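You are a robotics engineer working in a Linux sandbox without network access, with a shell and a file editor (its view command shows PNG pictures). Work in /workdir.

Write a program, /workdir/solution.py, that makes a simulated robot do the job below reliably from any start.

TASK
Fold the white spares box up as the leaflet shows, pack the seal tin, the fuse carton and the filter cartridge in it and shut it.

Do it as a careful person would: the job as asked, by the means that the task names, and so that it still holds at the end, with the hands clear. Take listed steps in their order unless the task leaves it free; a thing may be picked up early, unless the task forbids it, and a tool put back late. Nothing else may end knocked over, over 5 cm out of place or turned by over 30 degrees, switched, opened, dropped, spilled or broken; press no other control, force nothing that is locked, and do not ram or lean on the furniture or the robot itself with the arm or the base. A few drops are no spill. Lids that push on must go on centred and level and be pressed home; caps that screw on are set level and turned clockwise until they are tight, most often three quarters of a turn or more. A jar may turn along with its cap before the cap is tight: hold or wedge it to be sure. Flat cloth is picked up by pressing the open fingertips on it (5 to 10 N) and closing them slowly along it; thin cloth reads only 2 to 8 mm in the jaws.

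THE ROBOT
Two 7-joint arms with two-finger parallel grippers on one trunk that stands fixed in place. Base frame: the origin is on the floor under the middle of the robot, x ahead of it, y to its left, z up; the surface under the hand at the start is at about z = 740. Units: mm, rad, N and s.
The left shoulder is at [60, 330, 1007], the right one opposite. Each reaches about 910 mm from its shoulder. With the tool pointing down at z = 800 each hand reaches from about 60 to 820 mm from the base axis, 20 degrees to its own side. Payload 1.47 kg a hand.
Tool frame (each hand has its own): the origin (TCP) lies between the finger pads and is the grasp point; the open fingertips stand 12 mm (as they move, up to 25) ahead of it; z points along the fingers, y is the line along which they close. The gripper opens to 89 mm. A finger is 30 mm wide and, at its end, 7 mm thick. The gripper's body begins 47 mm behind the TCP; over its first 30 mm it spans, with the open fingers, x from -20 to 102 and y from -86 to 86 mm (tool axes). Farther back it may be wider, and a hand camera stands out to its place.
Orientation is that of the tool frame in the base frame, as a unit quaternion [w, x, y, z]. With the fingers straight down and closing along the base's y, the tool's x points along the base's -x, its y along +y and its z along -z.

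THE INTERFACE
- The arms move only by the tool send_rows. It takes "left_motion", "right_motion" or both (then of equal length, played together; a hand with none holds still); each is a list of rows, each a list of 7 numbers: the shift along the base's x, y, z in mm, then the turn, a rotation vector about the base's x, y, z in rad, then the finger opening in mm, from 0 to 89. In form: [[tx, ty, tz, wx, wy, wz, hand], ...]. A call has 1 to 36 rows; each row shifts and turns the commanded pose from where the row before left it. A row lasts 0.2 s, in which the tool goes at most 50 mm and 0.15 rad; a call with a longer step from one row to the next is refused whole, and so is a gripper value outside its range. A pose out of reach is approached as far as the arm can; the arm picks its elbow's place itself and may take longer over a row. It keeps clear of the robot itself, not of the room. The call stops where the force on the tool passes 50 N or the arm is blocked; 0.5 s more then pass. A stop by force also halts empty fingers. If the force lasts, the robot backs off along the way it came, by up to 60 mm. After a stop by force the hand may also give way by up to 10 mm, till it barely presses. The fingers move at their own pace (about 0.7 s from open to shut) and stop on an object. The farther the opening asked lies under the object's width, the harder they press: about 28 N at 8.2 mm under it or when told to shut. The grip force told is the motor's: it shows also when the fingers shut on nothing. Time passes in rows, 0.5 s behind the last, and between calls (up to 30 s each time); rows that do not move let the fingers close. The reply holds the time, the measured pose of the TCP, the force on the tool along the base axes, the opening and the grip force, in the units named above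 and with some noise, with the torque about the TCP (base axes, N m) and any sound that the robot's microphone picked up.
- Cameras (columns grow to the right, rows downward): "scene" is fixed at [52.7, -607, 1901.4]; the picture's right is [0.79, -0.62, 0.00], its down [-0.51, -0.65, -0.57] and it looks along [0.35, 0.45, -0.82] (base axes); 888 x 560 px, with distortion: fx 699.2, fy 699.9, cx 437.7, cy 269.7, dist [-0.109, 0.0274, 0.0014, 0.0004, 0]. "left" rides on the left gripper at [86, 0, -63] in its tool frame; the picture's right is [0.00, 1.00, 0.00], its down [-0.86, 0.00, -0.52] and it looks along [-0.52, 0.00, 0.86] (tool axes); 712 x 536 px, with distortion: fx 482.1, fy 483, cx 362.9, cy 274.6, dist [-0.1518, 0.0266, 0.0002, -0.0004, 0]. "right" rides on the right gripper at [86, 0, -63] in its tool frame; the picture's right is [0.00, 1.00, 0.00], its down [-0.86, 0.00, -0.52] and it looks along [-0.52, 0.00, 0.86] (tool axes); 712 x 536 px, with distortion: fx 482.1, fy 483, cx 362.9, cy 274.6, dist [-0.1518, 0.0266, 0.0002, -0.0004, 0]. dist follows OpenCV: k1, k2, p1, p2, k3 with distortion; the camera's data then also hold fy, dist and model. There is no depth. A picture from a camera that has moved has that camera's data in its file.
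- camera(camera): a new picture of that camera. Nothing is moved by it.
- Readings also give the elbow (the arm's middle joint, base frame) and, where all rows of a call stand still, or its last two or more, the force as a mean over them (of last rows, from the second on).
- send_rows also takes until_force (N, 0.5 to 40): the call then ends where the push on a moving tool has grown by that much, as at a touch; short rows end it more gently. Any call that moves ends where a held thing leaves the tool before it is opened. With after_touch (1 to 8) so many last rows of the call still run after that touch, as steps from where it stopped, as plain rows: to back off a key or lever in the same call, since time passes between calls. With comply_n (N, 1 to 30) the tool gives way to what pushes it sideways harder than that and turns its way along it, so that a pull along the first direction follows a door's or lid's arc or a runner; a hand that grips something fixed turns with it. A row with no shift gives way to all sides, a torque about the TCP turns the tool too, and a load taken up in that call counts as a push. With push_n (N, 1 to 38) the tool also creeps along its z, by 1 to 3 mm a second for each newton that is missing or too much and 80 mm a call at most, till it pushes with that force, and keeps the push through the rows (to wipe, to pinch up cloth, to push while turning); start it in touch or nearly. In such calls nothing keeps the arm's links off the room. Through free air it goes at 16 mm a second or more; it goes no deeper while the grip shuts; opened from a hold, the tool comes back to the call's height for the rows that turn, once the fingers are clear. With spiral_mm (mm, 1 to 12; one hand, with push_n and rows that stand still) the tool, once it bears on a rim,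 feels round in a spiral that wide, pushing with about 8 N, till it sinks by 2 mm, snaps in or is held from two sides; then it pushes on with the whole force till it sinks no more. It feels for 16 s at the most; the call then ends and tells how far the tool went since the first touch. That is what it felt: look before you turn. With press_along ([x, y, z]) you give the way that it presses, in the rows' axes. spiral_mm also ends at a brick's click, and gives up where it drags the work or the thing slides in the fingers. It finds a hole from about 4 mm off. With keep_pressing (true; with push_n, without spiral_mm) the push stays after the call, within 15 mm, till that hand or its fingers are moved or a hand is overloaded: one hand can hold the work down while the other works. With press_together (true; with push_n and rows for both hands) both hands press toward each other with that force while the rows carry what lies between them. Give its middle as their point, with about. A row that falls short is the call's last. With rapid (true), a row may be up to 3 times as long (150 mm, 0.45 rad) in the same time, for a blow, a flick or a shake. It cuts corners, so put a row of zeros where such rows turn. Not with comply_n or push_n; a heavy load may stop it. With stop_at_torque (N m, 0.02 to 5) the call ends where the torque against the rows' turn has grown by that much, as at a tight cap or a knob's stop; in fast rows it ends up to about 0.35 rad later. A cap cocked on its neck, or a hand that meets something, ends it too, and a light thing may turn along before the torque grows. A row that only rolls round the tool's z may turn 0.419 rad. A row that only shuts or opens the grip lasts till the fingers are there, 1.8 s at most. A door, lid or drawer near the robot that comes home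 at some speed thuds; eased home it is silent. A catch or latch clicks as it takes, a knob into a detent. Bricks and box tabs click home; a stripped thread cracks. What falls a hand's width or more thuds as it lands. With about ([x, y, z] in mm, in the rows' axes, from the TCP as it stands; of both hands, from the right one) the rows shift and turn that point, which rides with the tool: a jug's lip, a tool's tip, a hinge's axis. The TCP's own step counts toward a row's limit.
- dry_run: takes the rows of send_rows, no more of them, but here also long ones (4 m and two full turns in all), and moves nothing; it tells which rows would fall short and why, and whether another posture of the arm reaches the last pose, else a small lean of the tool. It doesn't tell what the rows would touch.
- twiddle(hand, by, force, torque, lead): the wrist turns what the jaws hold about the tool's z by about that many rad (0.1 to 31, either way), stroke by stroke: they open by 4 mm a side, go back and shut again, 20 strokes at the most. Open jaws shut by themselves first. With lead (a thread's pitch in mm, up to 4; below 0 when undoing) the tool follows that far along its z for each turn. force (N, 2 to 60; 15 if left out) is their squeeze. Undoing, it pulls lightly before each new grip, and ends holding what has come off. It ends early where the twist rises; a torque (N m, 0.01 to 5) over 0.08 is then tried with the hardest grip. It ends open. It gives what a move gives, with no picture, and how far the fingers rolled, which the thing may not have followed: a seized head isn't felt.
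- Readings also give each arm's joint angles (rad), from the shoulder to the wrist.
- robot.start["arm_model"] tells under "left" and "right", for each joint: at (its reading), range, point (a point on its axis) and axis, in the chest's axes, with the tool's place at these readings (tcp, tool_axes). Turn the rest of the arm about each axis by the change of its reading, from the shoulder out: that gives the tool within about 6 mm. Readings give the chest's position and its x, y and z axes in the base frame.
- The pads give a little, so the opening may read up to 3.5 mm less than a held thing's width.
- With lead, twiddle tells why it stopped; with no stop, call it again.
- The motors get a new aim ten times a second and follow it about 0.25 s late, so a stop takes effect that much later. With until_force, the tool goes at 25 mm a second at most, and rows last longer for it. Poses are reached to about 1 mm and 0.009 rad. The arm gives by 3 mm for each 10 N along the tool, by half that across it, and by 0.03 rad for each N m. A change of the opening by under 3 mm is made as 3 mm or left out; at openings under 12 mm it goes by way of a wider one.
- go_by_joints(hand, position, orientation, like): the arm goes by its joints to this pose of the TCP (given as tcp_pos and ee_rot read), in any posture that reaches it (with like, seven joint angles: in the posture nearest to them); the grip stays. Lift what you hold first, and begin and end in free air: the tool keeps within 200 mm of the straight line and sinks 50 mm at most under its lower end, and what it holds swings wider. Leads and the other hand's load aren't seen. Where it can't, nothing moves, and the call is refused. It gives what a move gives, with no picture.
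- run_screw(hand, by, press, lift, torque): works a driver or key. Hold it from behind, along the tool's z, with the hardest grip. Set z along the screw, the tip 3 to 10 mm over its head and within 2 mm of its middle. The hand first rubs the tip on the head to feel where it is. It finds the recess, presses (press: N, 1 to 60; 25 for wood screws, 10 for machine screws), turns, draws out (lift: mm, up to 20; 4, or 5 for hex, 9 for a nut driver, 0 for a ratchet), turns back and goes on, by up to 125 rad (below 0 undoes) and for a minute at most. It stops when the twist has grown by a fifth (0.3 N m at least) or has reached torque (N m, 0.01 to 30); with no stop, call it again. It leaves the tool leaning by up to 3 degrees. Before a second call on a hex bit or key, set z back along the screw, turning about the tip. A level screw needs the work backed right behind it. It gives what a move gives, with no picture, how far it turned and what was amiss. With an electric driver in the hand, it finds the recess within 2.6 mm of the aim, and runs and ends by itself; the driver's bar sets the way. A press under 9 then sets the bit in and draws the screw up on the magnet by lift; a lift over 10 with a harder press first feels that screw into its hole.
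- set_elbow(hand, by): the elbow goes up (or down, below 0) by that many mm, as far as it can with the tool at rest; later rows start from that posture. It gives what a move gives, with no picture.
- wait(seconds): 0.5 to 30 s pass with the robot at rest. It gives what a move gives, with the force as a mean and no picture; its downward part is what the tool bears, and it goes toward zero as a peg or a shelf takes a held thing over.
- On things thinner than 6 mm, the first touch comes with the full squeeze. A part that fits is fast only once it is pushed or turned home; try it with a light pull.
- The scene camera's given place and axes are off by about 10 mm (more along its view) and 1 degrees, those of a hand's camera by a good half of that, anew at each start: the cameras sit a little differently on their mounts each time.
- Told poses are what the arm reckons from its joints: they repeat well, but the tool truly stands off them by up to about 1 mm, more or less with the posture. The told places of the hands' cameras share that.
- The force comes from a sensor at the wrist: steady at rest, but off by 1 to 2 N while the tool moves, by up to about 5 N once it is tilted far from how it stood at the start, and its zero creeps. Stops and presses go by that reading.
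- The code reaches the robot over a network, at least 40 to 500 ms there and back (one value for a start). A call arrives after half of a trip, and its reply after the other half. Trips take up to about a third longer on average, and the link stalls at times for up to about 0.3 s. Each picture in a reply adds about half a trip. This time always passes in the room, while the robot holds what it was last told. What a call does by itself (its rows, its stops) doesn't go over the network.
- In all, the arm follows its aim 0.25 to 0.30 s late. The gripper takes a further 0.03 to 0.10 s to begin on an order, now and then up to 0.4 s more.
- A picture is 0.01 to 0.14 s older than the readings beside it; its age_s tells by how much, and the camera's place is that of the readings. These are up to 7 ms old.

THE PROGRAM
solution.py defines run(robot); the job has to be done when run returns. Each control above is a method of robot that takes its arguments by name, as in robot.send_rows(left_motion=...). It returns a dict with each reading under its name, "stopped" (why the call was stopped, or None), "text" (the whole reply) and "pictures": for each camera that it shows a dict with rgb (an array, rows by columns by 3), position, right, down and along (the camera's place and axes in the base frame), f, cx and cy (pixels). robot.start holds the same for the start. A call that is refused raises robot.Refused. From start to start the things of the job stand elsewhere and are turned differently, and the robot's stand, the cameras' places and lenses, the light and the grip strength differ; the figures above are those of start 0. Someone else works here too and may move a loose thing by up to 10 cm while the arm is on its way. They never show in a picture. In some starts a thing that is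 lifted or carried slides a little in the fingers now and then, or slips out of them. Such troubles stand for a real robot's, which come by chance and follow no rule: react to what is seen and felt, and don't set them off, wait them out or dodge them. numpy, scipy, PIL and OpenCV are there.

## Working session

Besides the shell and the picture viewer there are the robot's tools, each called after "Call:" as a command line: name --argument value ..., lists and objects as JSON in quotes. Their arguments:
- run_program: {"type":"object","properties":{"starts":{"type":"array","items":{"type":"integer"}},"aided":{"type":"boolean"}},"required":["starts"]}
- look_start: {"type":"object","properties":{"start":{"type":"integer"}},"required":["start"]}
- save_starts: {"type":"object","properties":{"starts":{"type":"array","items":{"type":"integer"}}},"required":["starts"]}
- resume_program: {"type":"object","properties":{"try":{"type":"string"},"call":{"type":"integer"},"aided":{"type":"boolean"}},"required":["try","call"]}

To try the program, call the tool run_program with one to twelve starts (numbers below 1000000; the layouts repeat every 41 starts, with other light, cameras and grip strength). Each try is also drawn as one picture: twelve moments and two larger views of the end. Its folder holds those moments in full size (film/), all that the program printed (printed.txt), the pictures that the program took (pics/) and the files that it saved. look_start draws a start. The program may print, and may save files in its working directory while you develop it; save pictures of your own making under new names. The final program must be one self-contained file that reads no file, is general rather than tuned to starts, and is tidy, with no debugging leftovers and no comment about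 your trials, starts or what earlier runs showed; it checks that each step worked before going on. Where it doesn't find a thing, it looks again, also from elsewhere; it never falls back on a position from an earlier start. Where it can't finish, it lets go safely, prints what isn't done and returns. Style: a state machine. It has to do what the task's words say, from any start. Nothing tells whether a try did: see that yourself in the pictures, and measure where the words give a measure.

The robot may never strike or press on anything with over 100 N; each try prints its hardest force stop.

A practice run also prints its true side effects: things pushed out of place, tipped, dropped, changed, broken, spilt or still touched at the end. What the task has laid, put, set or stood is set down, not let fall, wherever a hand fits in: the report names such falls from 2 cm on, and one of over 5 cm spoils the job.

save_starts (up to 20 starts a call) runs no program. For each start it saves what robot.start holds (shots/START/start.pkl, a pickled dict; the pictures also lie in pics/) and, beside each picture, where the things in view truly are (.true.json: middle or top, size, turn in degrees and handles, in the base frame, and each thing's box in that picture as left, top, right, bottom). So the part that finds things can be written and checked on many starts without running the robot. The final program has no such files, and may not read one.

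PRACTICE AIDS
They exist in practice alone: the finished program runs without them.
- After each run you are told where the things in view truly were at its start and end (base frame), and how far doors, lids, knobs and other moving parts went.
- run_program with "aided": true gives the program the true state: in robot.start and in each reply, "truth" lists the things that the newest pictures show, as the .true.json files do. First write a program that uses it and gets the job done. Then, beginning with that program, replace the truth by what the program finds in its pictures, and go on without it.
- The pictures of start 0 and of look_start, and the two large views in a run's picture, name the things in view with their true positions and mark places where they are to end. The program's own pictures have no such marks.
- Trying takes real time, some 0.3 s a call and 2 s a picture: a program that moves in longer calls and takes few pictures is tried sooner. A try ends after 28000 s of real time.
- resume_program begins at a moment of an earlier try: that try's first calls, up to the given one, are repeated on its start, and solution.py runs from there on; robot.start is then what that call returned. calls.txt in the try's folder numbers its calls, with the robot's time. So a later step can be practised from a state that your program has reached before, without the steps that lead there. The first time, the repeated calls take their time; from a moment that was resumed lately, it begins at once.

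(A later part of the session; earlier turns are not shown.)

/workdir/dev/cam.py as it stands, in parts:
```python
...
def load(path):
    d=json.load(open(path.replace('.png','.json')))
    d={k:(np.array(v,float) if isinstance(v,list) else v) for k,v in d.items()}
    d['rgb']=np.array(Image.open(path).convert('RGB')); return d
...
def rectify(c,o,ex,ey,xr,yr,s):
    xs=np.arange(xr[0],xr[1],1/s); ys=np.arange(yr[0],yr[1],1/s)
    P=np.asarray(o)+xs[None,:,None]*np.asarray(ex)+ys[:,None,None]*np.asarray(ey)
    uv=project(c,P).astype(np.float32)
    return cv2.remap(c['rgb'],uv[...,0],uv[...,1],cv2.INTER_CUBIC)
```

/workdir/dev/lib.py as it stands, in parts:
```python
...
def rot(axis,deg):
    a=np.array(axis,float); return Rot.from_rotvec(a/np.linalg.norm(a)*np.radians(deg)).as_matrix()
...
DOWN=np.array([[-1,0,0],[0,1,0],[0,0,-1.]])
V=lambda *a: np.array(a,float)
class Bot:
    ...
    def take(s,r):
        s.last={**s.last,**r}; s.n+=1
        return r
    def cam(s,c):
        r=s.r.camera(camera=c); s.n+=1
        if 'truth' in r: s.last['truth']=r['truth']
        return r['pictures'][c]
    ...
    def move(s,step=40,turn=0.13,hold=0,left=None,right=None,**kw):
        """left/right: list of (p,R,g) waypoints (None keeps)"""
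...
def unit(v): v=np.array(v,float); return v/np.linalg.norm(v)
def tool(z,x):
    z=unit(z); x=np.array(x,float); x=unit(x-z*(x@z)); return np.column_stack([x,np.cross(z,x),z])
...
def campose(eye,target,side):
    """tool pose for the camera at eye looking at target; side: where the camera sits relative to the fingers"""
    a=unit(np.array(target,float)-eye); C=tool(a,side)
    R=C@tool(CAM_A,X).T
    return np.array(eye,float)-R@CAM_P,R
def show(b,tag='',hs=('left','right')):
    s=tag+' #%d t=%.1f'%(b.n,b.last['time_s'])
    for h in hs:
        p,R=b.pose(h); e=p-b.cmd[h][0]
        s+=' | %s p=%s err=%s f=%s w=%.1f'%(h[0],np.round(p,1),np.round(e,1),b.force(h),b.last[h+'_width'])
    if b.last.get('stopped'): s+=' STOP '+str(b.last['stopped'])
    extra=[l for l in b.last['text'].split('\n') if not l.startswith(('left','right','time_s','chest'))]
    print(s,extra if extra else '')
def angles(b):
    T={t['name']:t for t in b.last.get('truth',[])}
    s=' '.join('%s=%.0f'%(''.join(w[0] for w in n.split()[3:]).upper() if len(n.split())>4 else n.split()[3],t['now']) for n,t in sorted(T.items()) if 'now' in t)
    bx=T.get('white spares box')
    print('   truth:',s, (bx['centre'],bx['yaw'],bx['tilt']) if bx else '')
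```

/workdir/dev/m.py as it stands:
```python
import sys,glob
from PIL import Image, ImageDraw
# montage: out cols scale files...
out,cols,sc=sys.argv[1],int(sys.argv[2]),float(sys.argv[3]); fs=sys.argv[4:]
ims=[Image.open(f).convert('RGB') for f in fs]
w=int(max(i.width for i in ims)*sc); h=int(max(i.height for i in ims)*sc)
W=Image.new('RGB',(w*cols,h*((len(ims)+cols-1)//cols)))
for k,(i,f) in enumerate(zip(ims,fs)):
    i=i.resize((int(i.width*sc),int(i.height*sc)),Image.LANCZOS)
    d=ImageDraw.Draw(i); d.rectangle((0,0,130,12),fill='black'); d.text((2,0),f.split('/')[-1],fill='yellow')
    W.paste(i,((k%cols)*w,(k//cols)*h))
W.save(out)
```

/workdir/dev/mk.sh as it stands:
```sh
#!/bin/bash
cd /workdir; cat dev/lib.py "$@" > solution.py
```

Call:
run_program --starts '[0]'

```text
start 0: the program crashed; ended at 80 s after 45 calls; force stops 2, the hardest at 50 N; side effects: none; picture: runs/004_start0/film.png
truly, at the start (base frame, mm): white spares box middle [449.0, 150.0, 741.0], turned -84.0 degrees; seal tin middle [550.0, -46.0, 750.0], turned 47.0 degrees; white spares box inside top [450.0, 151.0, 743.0], turned -84.0 degrees; fuse carton middle [438.0, -118.0, 750.0], turned -50.0 degrees; filter cartridge middle [510.0, -211.0, 750.0], turned -146.0 degrees; white spares box front wall middle [357.0, 141.0, 741.0], turned to -0.0 degrees (shut 90.0, open 0.0); white spares box left side middle [438.0, 257.0, 741.0], turned to -0.0 degrees (shut 90.0, open 0.0); white spares box back wall middle [540.0, 160.0, 741.0], turned to -0.0 degrees (shut 90.0, open 0.0); white spares box wall top middle [328.0, 138.0, 741.0], turned to -0.0 degrees (shut 90.0, open 0.0); white spares box right side middle [460.0, 44.0, 741.0], turned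 to -0.0 degrees (shut 90.0, open 0.0); white spares box left front ear middle [346.0, 247.0, 741.0], turned to -0.0 degrees (shut 90.0, open 0.0); white spares box inner wall middle [300.0, 135.0, 741.0], turned to -0.0 degrees (shut 90.0, open 0.0); white spares box right front ear middle [368.0, 35.0, 741.0], turned to -0.0 degrees (shut 90.0, open 0.0); white spares box left back ear middle [529.0, 266.0, 741.0], turned to 0.0 degrees (shut 90.0, open 0.0); white spares box right back ear middle [551.0, 53.0, 741.0], turned to 0.0 degrees (shut 90.0, open 0.0); white spares box lid middle [627.0, 169.0, 741.0], turned to -0.0 degrees (shut 90.0, open 0.0)
truly, at the end (base frame, mm): white spares box middle [449.0, 150.0, 741.0], turned -84.0 degrees; seal tin middle [550.0, -46.0, 750.0], turned 47.0 degrees; white spares box inside top [450.0, 151.0, 743.0], turned -84.0 degrees; fuse carton middle [438.0, -118.0, 750.0], turned -50.0 degrees; filter cartridge middle [510.0, -211.0, 750.0], turned -146.0 degrees; new seal middle [492.0, 513.0, 847.0], turned 90.0 degrees; worn seal middle [422.0, 388.0, 745.0], turned 90.0 degrees; guide ring middle [492.0, 513.0, 834.0], turned 90.0 degrees; white spares box left side middle [438.0, 257.0, 741.0], turned to -0.0 degrees (shut 90.0, open 0.0); white spares box left front ear middle [346.0, 247.0, 741.0], turned to -0.0 degrees (shut 90.0, open 0.0); worn seal middle [512.0, 388.0, 745.0], turned 90.0 degrees; white spares box left back ear middle [529.0, 266.0, 741.0], turned to 0.0 degrees (shut 90.0, open 0.0); white spares box right front ear middle [368.0, 35.0, 741.0], turned to -0.0 degrees (shut 90.0, open 0.0); white spares box right side middle [460.0, 44.0, 741.0], turned to -0.0 degrees (shut 90.0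, open 0.0); white spares box front wall middle [357.0, 141.0, 741.0], turned to -0.0 degrees (shut 90.0, open 0.0); white spares box right back ear middle [551.0, 53.0, 741.0], turned to 0.0 degrees (shut 90.0, open 0.0)
truly, parts that move: white spares box front wall turns from 90 (shut) to 0 (open) degrees: -0 at the start, -0 to -0 on the way, -0 at the end; white spares box left side turns from 90 (shut) to 0 (open) degrees: -0 at the start, -0 to -0 on the way, -0 at the end; white spares box back wall turns from 90 (shut) to 0 (open) degrees: -0 at the start, -0 to -0 on the way, -0 at the end; white spares box wall top turns from 90 (shut) to 0 (open) degrees: -0 at the start, -0 to -0 on the way, -0 at the end; white spares box right side turns from 90 (shut) to 0 (open) degrees: -0 at the start, -0 to -0 on the way, -0 at the end; white spares box left front ear turns from 90 (shut) to 0 (open) degrees: -0 at the start, -0 to -0 on the way, -0 at the end; white spares box inner wall turns from 90 (shut) to 0 (open) degrees: -0 at the start, -0 to -0 on the way, -0 at the end; white spares box right front ear turns from 90 (shut) to 0 (open) degrees: -0 at the start, -0 to -0 on the way, -0 at the end
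ed pose now lies on the row's line, as far along as the tool got ['stops so far: 2, the hardest at 50 N', "stopped in row 10 (right hand): the force on the tool changed by as much as was asked; the commanded pose now lies on the row's line, as far along as the tool got"]
 rest #32 t=58.2 | r p=[ 379.8 -250.4  758.6] err=[-0.5 -0.7 -0.6] f=[0.4 0.6 1.4] w=69.8 ['stops so far: 2, the hardest at 50 N']
 -2 #33 t=60.4 | r p=[ 380.3 -250.2  757.4] err=[ 0.  -0.5  0.2] f=[-1.1 -0.3  6.6] w=73.7 ['stops so far: 2, the hardest at 50 N']
 rest #34 t=61.9 | r p=[ 380.7 -249.2  759.1] err=[0.4 0.5 1.9] f=[-4.4  0.7 16.8] w=67.9 ['stops so far: 2, the hardest at 50 N']
 -2 #35 t=63.9 | r p=[ 381.3 -249.3  756.7] err=[1.  0.4 1.5] f=[-1.3  0.5 11. ] w=75.7 ['stops so far: 2, the hardest at 50 N']
touch g=89 #38 t=70.2 | r p=[ 380.3 -250.1  752.1] err=[0. 0. 0.] f=[-0.6  0.   2.9] w=88.9 STOP stopped in row 12 (right hand): the force on the tool changed by as much as was asked; the commanded pose now lies on the row's line, as far along as the tool got ['stops so far: 2, the hardest at 50 N', "stopped in row 12 (right hand): the force on the tool changed by as much as was asked; the commanded pose now lies on the row's line, as far along as the tool got"]
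 rest #39 t=71.7 | r p=[ 380.3 -250.1  752.1] err=[0. 0. 0.] f=[0.5 0.5 1.8] w=88.9 ['stops so far: 2, the hardest at 50 N']
 -2 #40 t=73.2 | r p=[ 380.3 -250.   751.9] err=[0.  0.1 1.8] f=[-3.7 -1.1 11.3] w=89.3 ['stops so far: 2, the hardest at 50 N']
 rest #41 t=74.7 | r p=[ 380.3 -250.   751.9] err=[0.  0.1 1.8] f=[-3.7 -0.8 11.2] w=89.3 ['stops so far: 2, the hardest at 50 N']
 -2 #42 t=76.2 | r p=[ 380.3 -249.9  751.8] err=[0.  0.2 3.7] f=[-8.6 -2.7 24.2] w=89.3 ['stops so far: 2, the hardest at 50 N']
Traceback (most recent call last):
  File "solution.py", line 103, in run
    r=b.take(robot.go_by_joints(hand='left',position=list(p),orientation=R2q(R))); b.sync('left'); show(b,'gbj')
             ~~~~~~~~~~~~~~~~~~^^^^^^^^^^^^^^^^^^^^^^^^^^^^^^^^^^^^^^^^^^^^^^^^^
Refused: it found no way there; nothing moved
```

```bash
cd /workdir; cut -c1-200 runs/004_start0/printed.txt; cat runs/004_start0/calls.txt | tr '\n' ';'
```

```text
touch g=0 #3 t=7.5 | r p=[ 380.2 -249.7  764.2] err=[0. 0. 0.] f=[-0.1 -0.1  0.4] w=0.0 STOP stopped in row 9 (right hand): the force on the tool passed its limit at 50 N (the readings are from after 
time_s: 7.5
left_tcp_pos: [399.8, 330.2, 999.6]
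left_ee_rot: [0.0, -0.001, 1.0, 0.0]
left_wrist_force: [-0.1, -0.1, -0.1]
left_moment: [0.01, -0.03, -0.01]
left_width: 88.9
left_gripper_force: 0.1
left_joint angles: [0.515, -0.518, -0.433, 2.384, -0.222, 1.243, -2.934]
left_elbow: [-19.0, 399.9, 1284.9]
right_tcp_pos: [380.2, -249.7, 764.2]
right_ee_rot: [-0.001, 0.0, 1.0, -0.002]
right_wrist_force: [-0.1, -0.1, 0.4]
right_moment: [-0.02, 0.0, 0.01]
right_width: 0.0
right_gripper_force: 22.4
right_joint angles: [1.815, -0.269, -1.682, 2.717, -0.621, 0.475, -2.447]
right_elbow: [131.0, -398.0, 1287.9]
right joints allow a turn about the tool's z of: [5.934, -0.873]
chest position: [0.1, 0.0, 1006.9]
chest axes: [[1.0, 0.0, 0.0], [0.0, 1.0, 0.0], [0.0, 0.0, 1.0]]
stops so far: 1, the hardest at 50 N
stopped in row 9 (right hand): the force on the tool passed its limit at 50 N (the readings are from after the stop); the commanded pose is now the measured one
 rest #4 t=8.9 | r p=[ 380.3 -249.6  764.3] err=[0.1 0.1 0.1] f=[-0.1  0.1  0.2] w=0.0 ['stops so far: 1, the hardest at 50 N']
 -2 #5 t=10.5 | r p=[ 380.2 -249.5  764.1] err=[0.  0.2 1.9] f=[-4.7 -2.1 10.3] w=0.0 ['stops so far: 1, the hardest at 50 N']
 rest #6 t=12.0 | r p=[ 380.2 -249.5  764.1] err=[0.  0.2 1.9] f=[-4.4 -2.1 10.4] w=0.0 ['stops so far: 1, the hardest at 50 N']
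 -2 #7 t=13.5 | r p=[ 380.3 -249.4  764.1] err=[0.1 0.3 3.9] f=[-9.8 -4.3 22.5] w=0.0 ['stops so far: 1, the hardest at 50 N']
touch g=10 #10 t=19.4 | r p=[ 379.7 -249.7  765. ] err=[0. 0. 0.] f=[-0.7 -0.3  2. ] w=10.1 STOP stopped in row 9 (right hand): the force on the tool changed by as much as was asked; the commanded pos
 rest #11 t=20.9 | r p=[ 379.7 -249.7  765. ] err=[0. 0. 0.] f=[-0.4 -0.1  0.8] w=10.1 ['stops so far: 1, the hardest at 50 N']
 -2 #12 t=22.4 | r p=[ 379.8 -249.5  764.9] err=[0.1 0.2 1.9] f=[-5.4 -2.1 12. ] w=10.1 ['stops so far: 1, the hardest at 50 N']
 rest #13 t=23.9 | r p=[ 379.8 -249.5  764.9] err=[0.1 0.2 1.9] f=[-5.4 -2.  12. ] w=10.1 ['stops so far: 1, the hardest at 50 N']
 -2 #14 t=25.4 | r p=[ 379.8 -249.2  764.9] err=[0.1 0.5 3.9] f=[-11.   -3.9  24.8] w=10.9 ['stops so far: 1, the hardest at 50 N']
touch g=30 #17 t=31.4 | r p=[ 380.8 -250.3  764.9] err=[0. 0. 0.] f=[-0.3 -0.1  1.5] w=30.0 STOP stopped in row 9 (right hand): the force on the tool changed by as much as was asked; the commanded pos
 rest #18 t=32.9 | r p=[ 380.7 -250.2  765. ] err=[-0.1  0.1  0.1] f=[-0.1 -0.1  0.8] w=30.0 ['stops so far: 1, the hardest at 50 N']
 -2 #19 t=34.3 | r p=[ 380.8 -250.   764.8] err=[0.  0.3 1.9] f=[-5.1 -1.6 12.6] w=30.4 ['stops so far: 1, the hardest at 50 N']
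 rest #20 t=35.8 | r p=[ 380.8 -250.   764.8] err=[0.  0.3 1.9] f=[-5.  -1.5 12.5] w=30.4 ['stops so far: 1, the hardest at 50 N']
 -2 #21 t=37.9 | r p=[ 381.4 -248.7  764.1] err=[0.6 1.6 3.2] f=[-5.  -0.9 17.4] w=31.6 ['stops so far: 1, the hardest at 50 N']
touch g=50 #24 t=44.4 | r p=[ 379.9 -250.2  762.8] err=[0. 0. 0.] f=[-0.8 -0.1  2.4] w=49.9 STOP stopped in row 9 (right hand): the force on the tool changed by as much as was asked; the commanded pos
 rest #25 t=45.9 | r p=[ 380.  -250.2  762.8] err=[0.1 0.  0. ] f=[-0.7 -0.3  1.2] w=49.5 ['stops so far: 1, the hardest at 50 N']
 -2 #26 t=47.4 | r p=[ 380.  -249.9  762.6] err=[0.1 0.3 1.8] f=[-5.4 -1.1 12.1] w=50.3 ['stops so far: 1, the hardest at 50 N']
 rest #27 t=48.8 | r p=[ 380.  -249.9  762.6] err=[0.1 0.3 1.8] f=[-5.6 -1.  12. ] w=50.3 ['stops so far: 1, the hardest at 50 N']
 -2 #28 t=50.3 | r p=[ 381.1 -247.3  762.8] err=[0. 0. 0.] f=[-1.8 -0.2  3.8] w=49.5 STOP stopped in row 3 (right hand): the force on the tool passed its limit at 50 N (the readings are from after the
touch g=70 #31 t=56.5 | r p=[ 380.3 -249.7  759.2] err=[0. 0. 0.] f=[0.4 0.9 0.8] w=67.5 STOP stopped in row 10 (right hand): the force on the tool changed by as much as was asked; the commanded pose 
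 rest #32 t=58.2 | r p=[ 379.8 -250.4  758.6] err=[-0.5 -0.7 -0.6] f=[0.4 0.6 1.4] w=69.8 ['stops so far: 2, the hardest at 50 N']
 -2 #33 t=60.4 | r p=[ 380.3 -250.2  757.4] err=[ 0.  -0.5  0.2] f=[-1.1 -0.3  6.6] w=73.7 ['stops so far: 2, the hardest at 50 N']
 rest #34 t=61.9 | r p=[ 380.7 -249.2  759.1] err=[0.4 0.5 1.9] f=[-4.4  0.7 16.8] w=67.9 ['stops so far: 2, the hardest at 50 N']
 -2 #35 t=63.9 | r p=[ 381.3 -249.3  756.7] err=[1.  0.4 1.5] f=[-1.3  0.5 11. ] w=75.7 ['stops so far: 2, the hardest at 50 N']
touch g=89 #38 t=70.2 | r p=[ 380.3 -250.1  752.1] err=[0. 0. 0.] f=[-0.6  0.   2.9] w=88.9 STOP stopped in row 12 (right hand): the force on the tool changed by as much as was asked; the commanded po
 rest #39 t=71.7 | r p=[ 380.3 -250.1  752.1] err=[0. 0. 0.] f=[0.5 0.5 1.8] w=88.9 ['stops so far: 2, the hardest at 50 N']
 -2 #40 t=73.2 | r p=[ 380.3 -250.   751.9] err=[0.  0.1 1.8] f=[-3.7 -1.1 11.3] w=89.3 ['stops so far: 2, the hardest at 50 N']
 rest #41 t=74.7 | r p=[ 380.3 -250.   751.9] err=[0.  0.1 1.8] f=[-3.7 -0.8 11.2] w=89.3 ['stops so far: 2, the hardest at 50 N']
 -2 #42 t=76.2 | r p=[ 380.3 -249.9  751.8] err=[0.  0.2 3.7] f=[-8.6 -2.7 24.2] w=89.3 ['stops so far: 2, the hardest at 50 N']
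Traceback (most recent call last):
  File "solution.py", line 103, in run
    r=b.take(robot.go_by_joints(hand='left',position=list(p),orientation=R2q(R))); b.sync('left'); show(b,'gbj')
             ~~~~~~~~~~~~~~~~~~^^^^^^^^^^^^^^^^^^^^^^^^^^^^^^^^^^^^^^^^^^^^^^^^^
Refused: it found no way there; nothing moved
1 1.8 s send_rows;2 4.9 s send_rows;3 7.5 s send_rows;4 8.9 s send_rows;5 10.5 s send_rows;6 12.0 s send_rows;7 13.5 s send_rows;8 14.6 s send_rows;9 16.9 s send_rows;10 19.4 s send_rows;11 20.9 s send_rows;12 22.4 s send_rows;13 23.9 s send_rows;14 25.4 s send_rows;15 26.5 s send_rows;16 28.8 s send_rows;17 31.4 s send_rows;18 32.9 s send_rows;19 34.3 s send_rows;20 35.8 s send_rows;21 37.9 s send_rows;22 39.5 s send_rows;23 41.6 s send_rows;24 44.4 s send_rows;25 45.9 s send_rows;26 47.4 s send_rows;27 48.8 s send_rows;28 50.3 s send_rows;29 51.5 s send_rows;30 53.6 s send_rows;31 56.5 s send_rows;32 58.2 s send_rows;33 60.4 s send_rows;34 61.9 s send_rows;35 63.9 s send_rows;36 65.1 s send_rows;37 67.0 s send_rows;38 70.2 s send_rows;39 71.7 s send_rows;40 73.2 s send_rows;41 74.7 s send_rows;42 76.2 s send_rows;43 77.4 s send_rows;44 79.7 s send_rows;
```

```bash
cd /workdir; cat > dev/e2.py <<'E'
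def run(robot):
    b=Bot(robot)
    b.move(left=(V(400,230,1000),None,None),right=(V(450,-100,930),DOWN,0))
    p,R=campose(V(450,130,960),V(450,-100,960),-X)
    b.move(left=(p,R,None)); show(b,'look')
    b.cam('left'); b.cam('scene')
    b.move(right=(None,rot(Z,-90)@DOWN,0)); b.cam('left'); show(b,'90')
    b.move(right=(None,None,10),hold=4); b.cam('left')
    b.move(right=(None,None,45),hold=4); b.cam('left')
    b.move(right=(None,None,89),hold=4); b.cam('left')
    b.move(right=(None,rot(Z,-180)@DOWN,0)); b.cam('left'); show(b,'180')
    p,R=campose(V(450,330,1060),V(450,-100,1060),-X)
    b.move(left=(p,R,None)); show(b,'look'); b.cam('left')
    b.move(right=(None,rot(Z,-270)@DOWN,0)); b.cam('left'); show(b,'270')
    b.move(right=(None,None,89),hold=4); b.cam('left')
    print(b.last['text'])
E
dev/mk.sh dev/e2.py
```

```text
(no output)
```

Call:
run_program --starts '[0]' --aided true

```text
start 0: the program ran to its end; ended at 33 s after 20 calls; force stops 0; side effects: none; picture: runs/005_start0/film.png
truly, at the start (base frame, mm): white spares box middle [449.0, 150.0, 741.0], turned -84.0 degrees; seal tin middle [550.0, -46.0, 750.0], turned 47.0 degrees; white spares box inside top [450.0, 151.0, 743.0], turned -84.0 degrees; fuse carton middle [438.0, -118.0, 750.0], turned -50.0 degrees; filter cartridge middle [510.0, -211.0, 750.0], turned -146.0 degrees; white spares box front wall middle [357.0, 141.0, 741.0], turned to -0.0 degrees (shut 90.0, open 0.0); white spares box left side middle [438.0, 257.0, 741.0], turned to -0.0 degrees (shut 90.0, open 0.0); white spares box back wall middle [540.0, 160.0, 741.0], turned to -0.0 degrees (shut 90.0, open 0.0); white spares box wall top middle [328.0, 138.0, 741.0],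 turned to -0.0 degrees (shut 90.0, open 0.0); white spares box right side middle [460.0, 44.0, 741.0], turned to -0.0 degrees (shut 90.0, open 0.0); white spares box left front ear middle [346.0, 247.0, 741.0], turned to -0.0 degrees (shut 90.0, open 0.0); white spares box inner wall middle [300.0, 135.0, 741.0], turned to -0.0 degrees (shut 90.0, open 0.0); white spares box right front ear middle [368.0, 35.0, 741.0], turned to -0.0 degrees (shut 90.0, open 0.0); white spares box left back ear middle [529.0, 266.0, 741.0], turned to 0.0 degrees (shut 90.0, open 0.0); white spares box right back ear middle [551.0, 53.0, 741.0], turned to 0.0 degrees (shut 90.0, open 0.0); white spares box lid middle [627.0, 169.0, 741.0], turned to -0.0 degrees (shut 90.0, open 0.0)
truly, at the end (base frame, mm): white spares box middle [449.0, 150.0, 741.0], turned -84.0 degrees; seal tin middle [550.0, -46.0, 750.0], turned 47.0 degrees; white spares box inside top [450.0, 151.0, 743.0], turned -84.0 degrees; fuse carton middle [438.0, -118.0, 750.0], turned -50.0 degrees; filter cartridge middle [510.0, -211.0, 750.0], turned -146.0 degrees; white spares box right side middle [460.0, 44.0, 741.0], turned to -0.0 degrees (shut 90.0, open 0.0); white spares box right front ear middle [368.0, 35.0, 741.0], turned to -0.0 degrees (shut 90.0, open 0.0); white spares box right back ear middle [551.0, 53.0, 741.0], turned to 0.0 degrees (shut 90.0, open 0.0); white spares box right lid wing middle [640.0, 74.0, 741.0], turned to 0.0 degrees (shut 90.0, open 0.0); white spares box front wall middle [357.0, 141.0, 741.0], turned to -0.0 degrees (shut 90.0, open 0.0); white spares box left back ear middle [529.0, 266.0, 741.0], turned to 0.0 degrees (shut 90.0, open 0.0); white spares box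 left side middle [438.0, 257.0, 741.0], turned to -0.0 degrees (shut 90.0, open 0.0); white spares box wall top middle [328.0, 138.0, 741.0], turned to -0.0 degrees (shut 90.0, open 0.0); white spares box back wall middle [540.0, 160.0, 741.0], turned to -0.0 degrees (shut 90.0, open 0.0); white spares box inner wall middle [300.0, 135.0, 741.0], turned to -0.0 degrees (shut 90.0, open 0.0); knurled piston nut middle [492.0, 513.0, 872.0], turned -90.0 degrees
truly, parts that move: white spares box front wall turns from 90 (shut) to 0 (open) degrees: -0 at the start, -0 to -0 on the way, -0 at the end; white spares box left side turns from 90 (shut) to 0 (open) degrees: -0 at the start, -0 to -0 on the way, -0 at the end; white spares box back wall turns from 90 (shut) to 0 (open) degrees: -0 at the start, -0 to -0 on the way, -0 at the end; white spares box wall top turns from 90 (shut) to 0 (open) degrees: -0 at the start, -0 to -0 on the way, -0 at the end; white spares box right side turns from 90 (shut) to 0 (open) degrees: -0 at the start, -0 to -0 on the way, -0 at the end; white spares box left front ear turns from 90 (shut) to 0 (open) degrees: -0 at the start, -0 to -0 on the way, -0 at the end; white spares box inner wall turns from 90 (shut) to 0 (open) degrees: -0 at the start, -0 to -0 on the way, -0 at the end; white spares box right front ear turns from 90 (shut) to 0 (open) degrees: -0 at the start, -0 to -0 on the way, -0 at the end
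look #2 t=5.4 | l p=[491.6  31.1 959.6] err=[ 0.6 -0.5 -0.4] f=[ 1.  -0.1 -0.3] w=88.9 | r p=[ 450.4 -100.2  929.8] err=[ 0.4 -0.2 -0.2] f=[ 0.1 -0.1  0.2] w=0.0 
90 #6 t=9.7 | l p=[491.3  31.4 959.5] err=[ 0.3 -0.2 -0.5] f=[ 1.  -0.3  0. ] w=88.9 | r p=[450.1 -99.6 929.9] err=[ 0.1  0.4 -0.1] f=[0.  0.  0.1] w=0.0 
180 #14 t=22.2 | l p=[491.3  31.3 959.5] err=[ 0.3 -0.3 -0.5] f=[ 1.  -0.4  0. ] w=88.9 | r p=[ 450.  -100.5  930.1] err=[ 0.  -0.5  0.1] f=[ 0.  -0.1 -0.1] w=0.0 
look #15 t=25.6 | l p=[ 490.7  231.  1059.3] err=[-0.3 -0.6 -0.7] f=[ 1.2 -0.3  0.2] w=88.9 | r p=[449.9 -99.9 930. ] err=[-0.1  0.1  0. ] f=[0.1 0.1 0. ] w=0.0 
270 #18 t=29.6 | l p=[ 490.6  231.1 1059.4] err=[-0.4 -0.5 -0.6] f=[ 1.2 -0.2  0.2] w=88.9 | r p=[449.7 -99.5 930.2] err=[-0.3  0.5  0.2] f=[ 0.2 -0.2  0.1] w=0.0 
time_s: 32.5
left_tcp_pos: [490.6, 231.1, 1059.4]
left_ee_rot: [-0.189, 0.191, 0.681, -0.681]
left_wrist_force: [1.2, -0.4, 0.2]
left_mean force: [1.17, -0.36, 0.2]
left_moment: [0.02, -0.02, -0.19]
left_width: 88.9
left_gripper_force: 0.2
left_joint angles: [1.983, -1.712, -1.363, 1.695, -0.112, 1.607, -2.922]
left_elbow: [224.0, 576.8, 977.0]
right_tcp_pos: [449.8, -99.6, 930.2]
right_ee_rot: [-0.001, 0.708, -0.706, 0.0]
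right_wrist_force: [0.3, -0.1, 0.1]
right_mean force: [0.24, -0.05, 0.02]
right_moment: [-0.01, 0.05, 0.0]
right_width: 88.9
right_gripper_force: 0.0
right_joint angles: [1.328, -0.023, -0.791, 2.171, -0.021, 0.984, 2.117]
right_elbow: [103.2, -310.0, 1301.0]
right joints allow a turn about the tool's z of: [0.873, -5.061]
chest position: [0.1, 0.0, 1006.9]
chest axes: [[1.0, 0.0, 0.0], [0.0, 1.0, 0.0], [0.0, 0.0, 1.0]]
```

```bash
cd /workdir; ls runs/005_start0/pics/*left.png; python3 - <<'E'
import sys,glob; sys.path.insert(0,'dev')
from cam import *
fs=sorted(glob.glob('runs/005_start0/pics/*left.png'))[1:]
out=[]
for k,f in enumerate(fs):
    c=load(f)
    if k<6: s=3; xr=(-110,110); yr=(-150,40)
    else: s=1.5; xr=(-220,220); yr=(-340,40)
    im=rectify(c,np.array([450,-100,930.]),np.array([1.,0,0]),np.array([0,0,-1.]),xr,yr,s)
    im=(255*(im/255.)**0.55).astype(np.uint8)
    st=10 if k<6 else 20
    for x in range(xr[0],xr[1],st):
        X=int((x-xr[0])*s); cv2.line(im,(X,0),(X,im.shape[0] if x==0 else 10),(255,0,0),1)
        if x%(2*st)==0: cv2.putText(im,str(x),(X-10,22),0,0.35,(255,0,0),1)
    for y in range(yr[0],yr[1],st):
        Y=int((y-yr[0])*s); cv2.line(im,(0,Y),(im.shape[1] if y==0 else 10,Y),(255,0,0),1); cv2.putText(im,str(y),(12,Y+4),0,0.35,(255,0,0),1)
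    Image.fromarray(im).save(f'tmp/h{k}.png')
E
python3 dev/m.py tmp/a.png 3 1 tmp/h[0-8].png
```

```text
runs/005_start0/pics/000_left.png
runs/005_start0/pics/004_left.png
runs/005_start0/pics/007_left.png
runs/005_start0/pics/010_left.png
runs/005_start0/pics/012_left.png
runs/005_start0/pics/015_left.png
runs/005_start0/pics/017_left.png
runs/005_start0/pics/020_left.png
runs/005_start0/pics/022_left.png
runs/005_start0/pics/025_left.png
```

View /workdir/tmp/a.png

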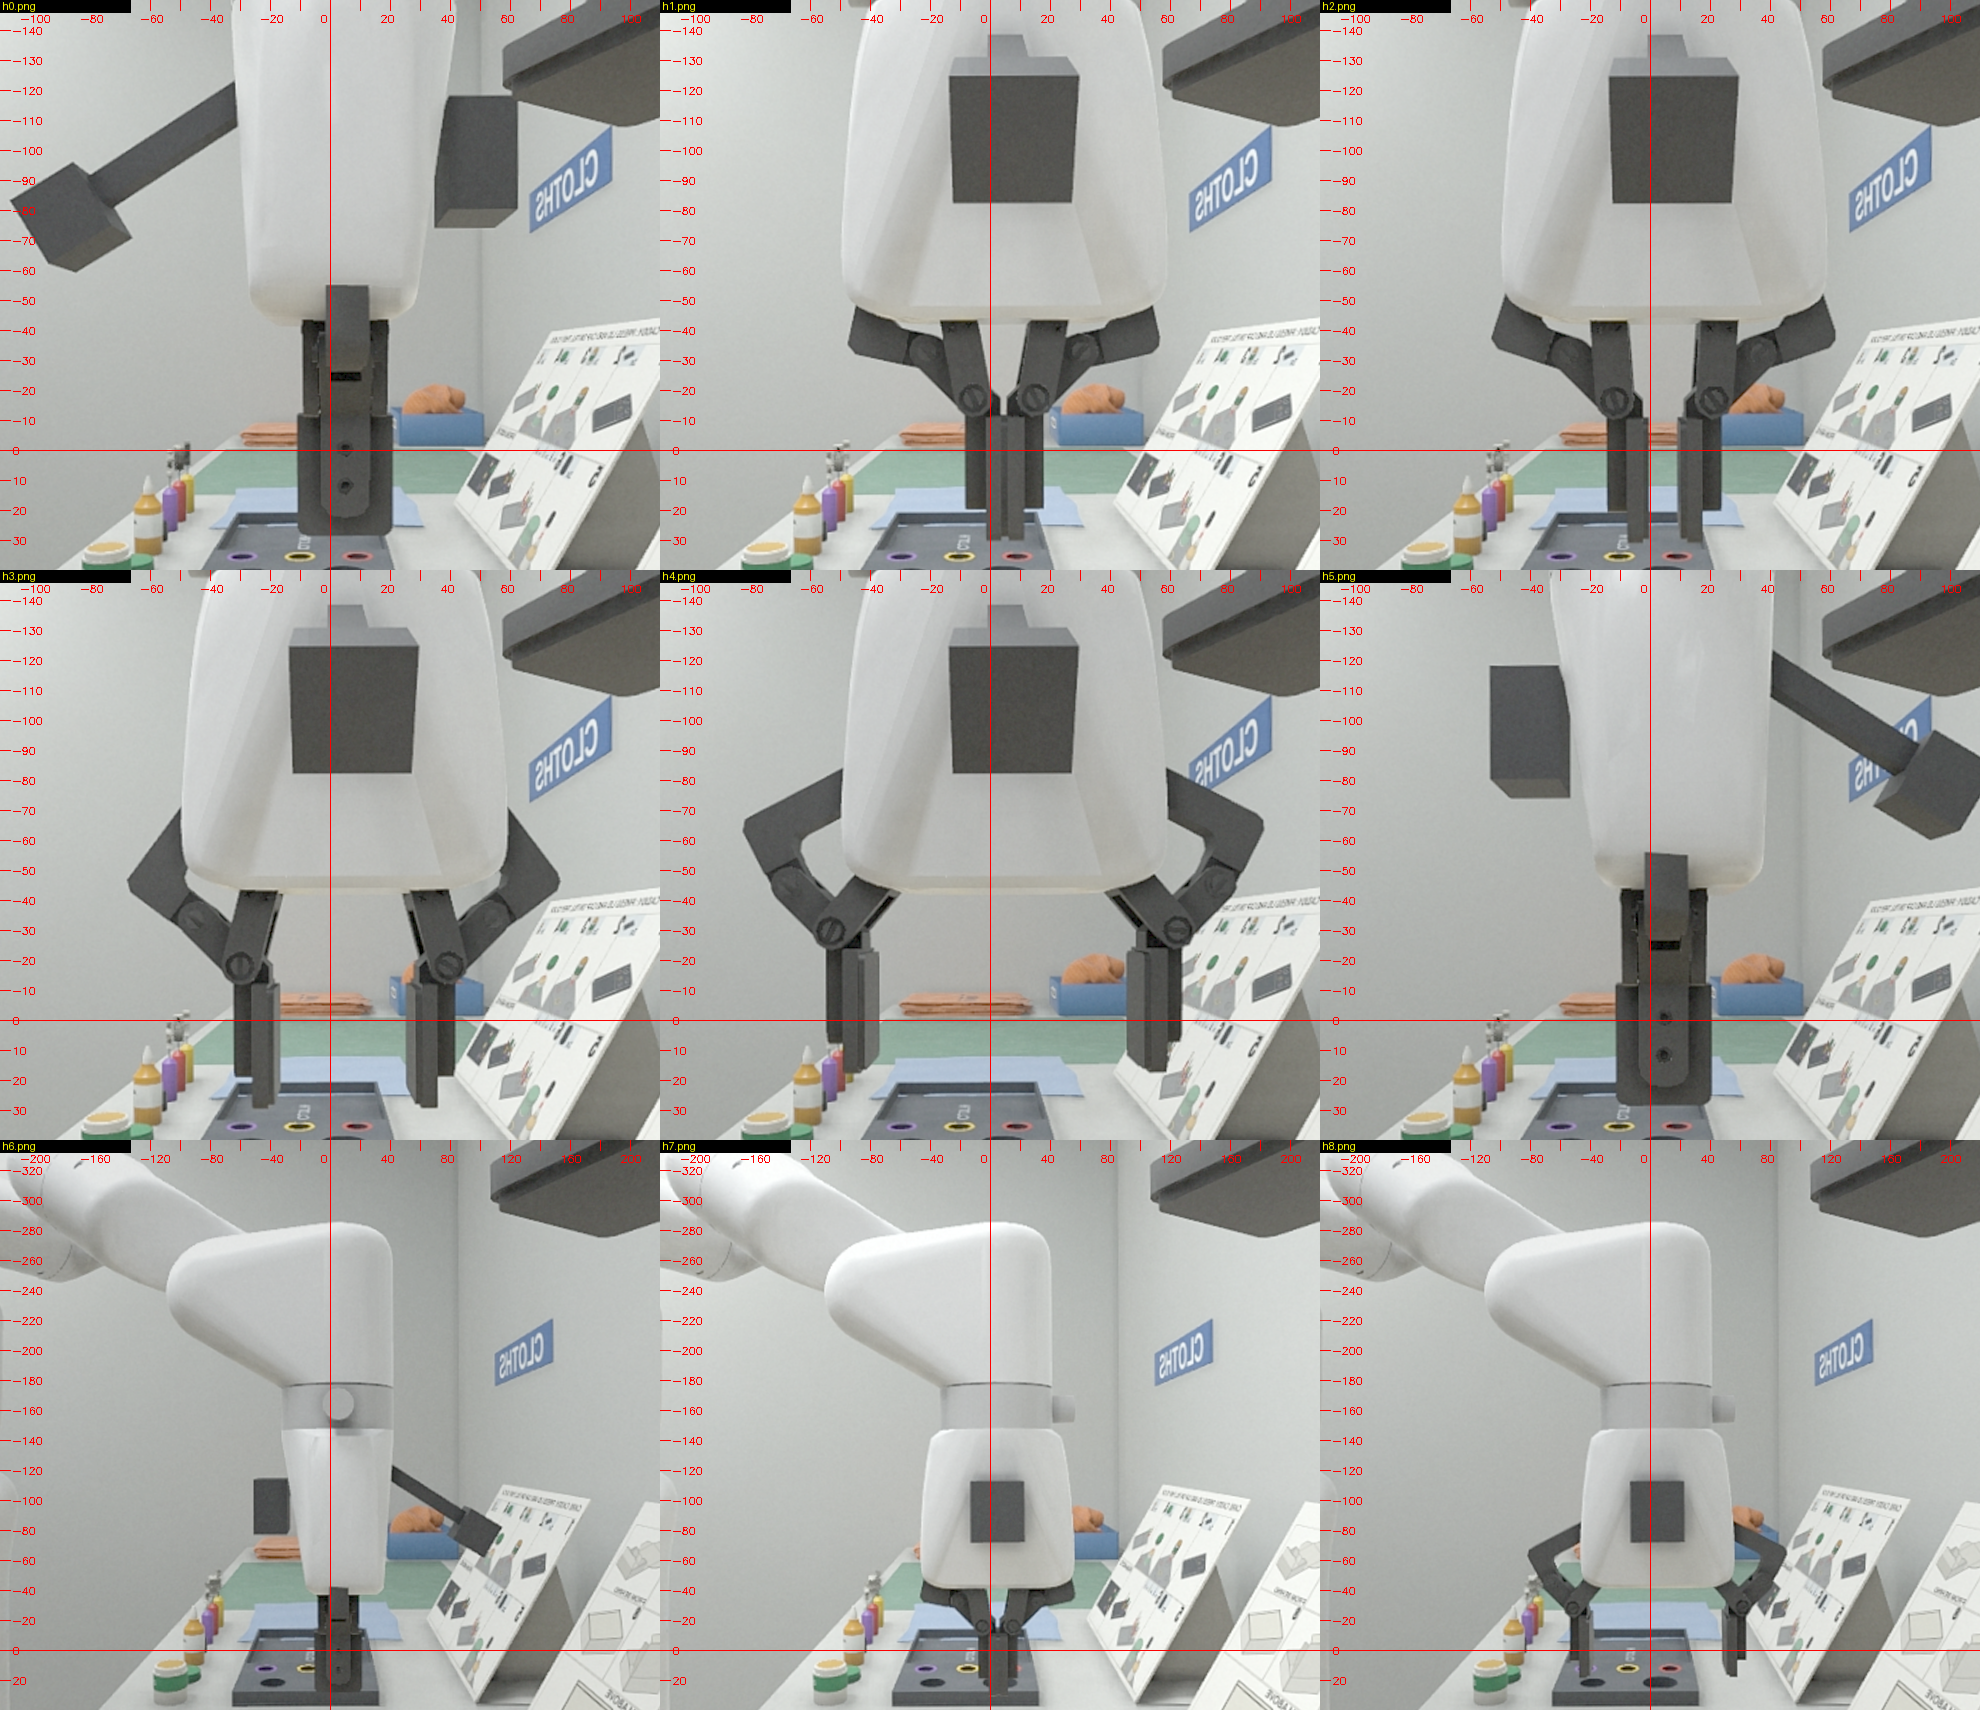

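```bash
cd /workdir; cat >> dev/lib.py <<'E'

TABLE=740.
def tipz(g): return float(np.interp(g,[0,10,30,50,70,89],[24.6,25,24.9,22.8,19,12.1]))
class Frame:
    def __init__(s,x,y,deg): s.o=V(x,y,TABLE); s.R=rot(Z,deg); s.deg=deg
    def p(s,*v): return s.o+s.R@V(*v)
    def d(s,*v): return s.R@V(*v)
    def inv(s,p): return s.R.T@(np.array(p)-s.o)
    def at(s,pt,z,x,g=3,off=(0,0,0)):
        """tool pose with finger-tip centre (+off in tool frame) at pt"""
        R=s.R@tool(z,x); return (s.p(*pt)-R@(V(0,0,tipz(g))+V(*off)),R,g)
def truthframe(b):
    T={t['name']:t for t in b.last['truth']}; t=T['white spares box']
    return Frame(t['centre'][0],t['centre'][1],t['yaw']+90)
def sd(x): return np.sin(np.radians(x))
def cd(x): return np.cos(np.radians(x))
def touch(b,h,d,dist,f=2,step=1.0):
    return b.move(**{h:(b.cmd[h][0]+unit(d)*dist,None,None)},step=step,until_force=f)
def shift(b,h,d,**kw):
    return b.move(**{h:(b.cmd[h][0]+np.array(d,float),None,None)},**kw)
E
sed -i "s/extra=\[l for l in b.last\['text'\].split('\\\\n') if not l.startswith(('left','right','time_s','chest'))\]/extra=[l[:110] for l in b.last['text'].split('\\\\n') if not l.startswith(('left','right','time_s','chest','stops so far','stopped in'))]/; s/s+=' STOP '+str(b.last\['stopped'\])/s+=' STOP '+str(b.last['stopped'])[11:90]/" dev/lib.py; grep -n "extra=\|STOP" dev/lib.py
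cat > dev/e3.py <<'E'
def run(robot):
    b=Bot(robot); F=Frame(448.7,150.4,5.8)
    zl=(0,-sd(25),-cd(25))
    b.move(left=F.at((0,50,30),zl,(-1,0,0),0),right=F.at((0,-146,30),(0,0,-1),(-1,0,0),0))
    b.move(left=F.at((0,50,10),zl,(-1,0,0),0),right=F.at((0,-146,5),(0,0,-1),(-1,0,0),0))
    touch(b,'left',-Z,15,3); show(b,'hold'); shift(b,'left',-1.5*Z,hold=2); show(b,'hold')
    touch(b,'right',-Z,10,2,0.5); show(b,'table')
    shift(b,'right',0.6*Z)
    touch(b,'right',F.d(0,1,0),15,3,0.5); show(b,'edge'); angles(b)
    p0=b.cmd['right'][0]; print(F.inv(p0))
    r=49.5
    w=[(p0+F.d(0,0.7+r*(1-cd(t)),r*sd(t)),None,None) for t in (0,4,8,12,16,20)]
    b.move(right=w,step=2); show(b,'arc'); angles(b)
    b.cam('left'); b.cam('scene'); angles(b)
    for t in (30,60,90,120,150):
        h=22 if t<140 else 18
        # tip edge on the panel's outer face
        l=-81.5-(h-1.3)/np.tan(np.radians(t))-1.3/sd(t)-7
        if t==30: h=15; l=-81.5-50*cd(t)-7
        b.move(right=F.at((0,l,h),(0,0,-1),(-1,0,0),0),step=4,hold=2); show(b,'to %d'%t); angles(b)
        if t==30: continue
        b.move(right=F.at((0,-142,h),(0,0,-1),(-1,0,0),0),step=8,hold=2); show(b,' back'); angles(b)
        b.take(robot.wait(seconds=4)); angles(b)
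        b.cam('left')
    b.take(robot.wait(seconds=20)); angles(b)
    b.cam('scene')
E
dev/mk.sh dev/e3.py
```

```text
80:    if b.last.get('stopped'): s+=' STOP '+str(b.last['stopped'])[11:90]
81:    extra=[l[:110] for l in b.last['text'].split('\n') if not l.startswith(('left','right','time_s','chest','stops so far','stopped in'))]
```

Call:
run_program --starts '[0]' --aided true

```text
start 0: the program ran to its end; ended at 95 s after 29 calls; force stops 0; side effects: spares box is still touched; picture: runs/006_start0/film.png
truly, at the start (base frame, mm): white spares box middle [449.0, 150.0, 741.0], turned -84.0 degrees; seal tin middle [550.0, -46.0, 750.0], turned 47.0 degrees; white spares box inside top [450.0, 151.0, 743.0], turned -84.0 degrees; fuse carton middle [438.0, -118.0, 750.0], turned -50.0 degrees; filter cartridge middle [510.0, -211.0, 750.0], turned -146.0 degrees; white spares box front wall middle [357.0, 141.0, 741.0], turned to -0.0 degrees (shut 90.0, open 0.0); white spares box left side middle [438.0, 257.0, 741.0], turned to -0.0 degrees (shut 90.0, open 0.0); white spares box back wall middle [540.0, 160.0, 741.0], turned to -0.0 degrees (shut 90.0, open 0.0); white spares box wall top middle [328.0, 138.0, 741.0], turned to -0.0 degrees (shut 90.0, open 0.0); white spares box right side middle [460.0, 44.0, 741.0], turned to -0.0 degrees (shut 90.0, open 0.0); white spares box left front ear middle [346.0, 247.0, 741.0], turned to -0.0 degrees (shut 90.0, open 0.0); white spares box inner wall middle [300.0, 135.0, 741.0], turned to -0.0 degrees (shut 90.0, open 0.0); white spares box right front ear middle [368.0, 35.0, 741.0], turned to -0.0 degrees (shut 90.0, open 0.0); white spares box left back ear middle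 [529.0, 266.0, 741.0], turned to 0.0 degrees (shut 90.0, open 0.0); white spares box right back ear middle [551.0, 53.0, 741.0], turned to 0.0 degrees (shut 90.0, open 0.0); white spares box lid middle [627.0, 169.0, 741.0], turned to -0.0 degrees (shut 90.0, open 0.0)
truly, at the end (base frame, mm): white spares box middle [449.0, 151.0, 741.0], turned -84.0 degrees; seal tin middle [550.0, -46.0, 750.0], turned 47.0 degrees; white spares box inside top [450.0, 152.0, 743.0], turned -84.0 degrees; fuse carton middle [438.0, -118.0, 750.0], turned -50.0 degrees; filter cartridge middle [510.0, -211.0, 750.0], turned -146.0 degrees; white spares box right side middle [460.0, 45.0, 741.0], turned to -0.0 degrees (shut 90.0, open 0.0); white spares box left side middle [438.0, 258.0, 742.0], turned to 0.0 degrees (shut 90.0, open 0.0); white spares box right back ear middle [551.0, 54.0, 742.0], turned to 0.0 degrees (shut 90.0, open 0.0); white spares box right front ear middle [368.0, 36.0, 742.0], turned to 0.0 degrees (shut 90.0, open 0.0); white spares box left front ear middle [346.0, 249.0, 742.0], turned to -0.0 degrees (shut 90.0, open 0.0); white spares box left back ear middle [529.0, 267.0, 742.0], turned to 0.0 degrees (shut 90.0, open 0.0); white spares box front wall middle [357.0, 142.0, 741.0], turned to -0.0 degrees (shut 90.0, open 0.0); white spares box back wall middle [541.0, 161.0, 741.0], turned to 0.0 degrees (shut 90.0, open 0.0); worn seal middle [422.0, 388.0, 745.0], turned 90.0 degrees; white spares box left lid wing middle [620.0, 265.0, 742.0], turned to 0.0 degrees (shut 90.0, open 0.0); white spares box lid middle [627.0, 169.0, 741.0], turned to -0.0 degrees (shut 90.0, open 0.0)
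truly, parts that move: white spares box front wall turns from 90 (shut) to 0 (open) degrees: -0 at the start, -0 to -0 on the way, -0 at the end; white spares box left side turns from 90 (shut) to 0 (open) degrees: -0 at the start, -0 to -0 on the way, 0 at the end; white spares box back wall turns from 90 (shut) to 0 (open) degrees: -0 at the start, -0 to -0 on the way, 0 at the end; white spares box wall top turns from 90 (shut) to 0 (open) degrees: -0 at the start, -0 to -0 on the way, -0 at the end; white spares box right side turns from 90 (shut) to 0 (open) degrees: -0 at the start, -0 to -0 on the way, -0 at the end; white spares box left front ear turns from 90 (shut) to 0 (open) degrees: -0 at the start, -0 to -0 on the way, -0 at the end; white spares box inner wall turns from 90 (shut) to 0 (open) degrees: -0 at the start, -0 to -0 on the way, 0 at the end; white spares box right front ear turns from 90 (shut) to 0 (open) degrees: -0 at the start, -0 to -0 on the way, 0 at the end
=0.0 | r p=[458.   49.  784.6] err=[-1.  0. -2.] f=[ 0.1 -0.1 -0.3] w=0.0 
   truth: BW=-0 FW=0 IW=-0 LBE=0 LFE=0 LS=0 RBE=0 RFE=0 RS=-0 WT=-0 ([449.0, 151.0, 742.0], -84.0, 0)
 back #13 t=29.1 | l p=[442.3 210.4 766.9] err=[0.  0.2 1.5] f=[ 0.6 -0.1  0.6] w=0.0 | r p=[462.5   9.2 785.1] err=[-0.5  0.1 -1.5] f=[ 0.1 -0.1 -0.2] w=0.0 
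   truth: BW=-0 FW=0 IW=-0 LBE=0 LFE=0 LS=0 RBE=0 RFE=0 RS=-0 WT=-0 ([449.0, 151.0, 742.0], -84.0, 0)
   truth: BW=0 FW=0 IW=-0 LBE=0 LFE=0 LS=0 RBE=0 RFE=0 RS=-0 WT=-0 ([449.0, 151.0, 742.0], -84.0, 0)
to 90 #16 t=38.6 | l p=[442.3 210.4 766.9] err=[0.  0.2 1.5] f=[ 0.6 -0.2  0.6] w=0.0 | r p=[457.8  61.  785. ] err=[ 0.  -0.1 -1.6] f=[0.2 0.  0. ] w=0.0 
   truth: BW=-0 FW=0 IW=-0 LBE=0 LFE=0 LS=0 RBE=0 RFE=0 RS=-0 WT=-0 ([449.0, 151.0, 741.0], -84.0, 0)
 back #17 t=41.3 | l p=[442.3 210.4 766.9] err=[0.  0.2 1.5] f=[ 0.4 -0.3  0.6] w=0.0 | r p=[463.    9.5 785. ] err=[-0.   0.4 -1.6] f=[ 0.1 -0.2 -0.1] w=0.0 
   truth: BW=0 FW=0 IW=-0 LBE=0 LFE=0 LS=0 RBE=0 RFE=0 RS=-0 WT=-0 ([449.0, 151.0, 741.0], -84.0, 0)
   truth: BW=0 FW=0 IW=-0 LBE=0 LFE=0 LS=0 RBE=0 RFE=0 RS=-0 WT=-0 ([449.0, 151.0, 741.0], -84.0, 0)
to 120 #20 t=51.1 | l p=[442.3 210.4 766.9] err=[0.  0.2 1.5] f=[ 0.5 -0.5  0.7] w=0.0 | r p=[456.5  73.  784.6] err=[-0.1  0.3 -2. ] f=[ 0.1 -0.2  0.1] w=0.0 
   truth: BW=0 FW=0 IW=-0 LBE=0 LFE=-0 LS=0 RBE=0 RFE=0 RS=-0 WT=-0 ([449.0, 151.0, 741.0], -84.0, 0)
 back #21 t=53.9 | l p=[442.3 210.4 766.9] err=[0.  0.2 1.5] f=[ 0.6 -0.3  0.6] w=0.0 | r p=[462.7   9.4 785.4] err=[-0.3  0.3 -1.2] f=[0.3 0.2 0.1] w=0.0 
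   truth: BW=0 FW=0 IW=-0 LBE=0 LFE=-0 LS=0 RBE=0 RFE=0 RS=-0 WT=-0 ([449.0, 151.0, 741.0], -84.0, 0)
   truth: BW=0 FW=0 IW=0 LBE=0 LFE=-0 LS=0 RBE=0 RFE=0 RS=-0 WT=-0 ([449.0, 151.0, 741.0], -84.0, 0)
to 150 #24 t=64.6 | l p=[442.3 210.4 766.9] err=[0.  0.2 1.5] f=[ 0.4 -0.5  0.5] w=0.0 | r p=[454.7  89.5 781. ] err=[-0.3  1.  -1.6] f=[0.  0.2 0.2] w=0.0 
   truth: BW=0 FW=-0 IW=0 LBE=0 LFE=-0 LS=0 RBE=0 RFE=0 RS=-0 WT=-0 ([449.0, 151.0, 741.0], -84.0, 0)
 back #25 t=68.0 | l p=[442.3 210.4 766.9] err=[0.  0.2 1.5] f=[ 0.4 -0.3  0.6] w=0.0 | r p=[462.9  10.1 781. ] err=[-0.1  1.  -1.6] f=[0.1 0.2 0. ] w=0.0 
   truth: BW=0 FW=-0 IW=0 LBE=0 LFE=-0 LS=0 RBE=0 RFE=0 RS=-0 WT=-0 ([449.0, 151.0, 741.0], -84.0, 0)
   truth: BW=0 FW=-0 IW=0 LBE=0 LFE=-0 LS=0 RBE=0 RFE=0 RS=-0 WT=-0 ([449.0, 151.0, 741.0], -84.0, 0)
   truth: BW=0 FW=-0 IW=0 LBE=0 LFE=-0 LS=0 RBE=0 RFE=0 RS=-0 WT=-0 ([449.0, 151.0, 741.0], -84.0, 0)
```

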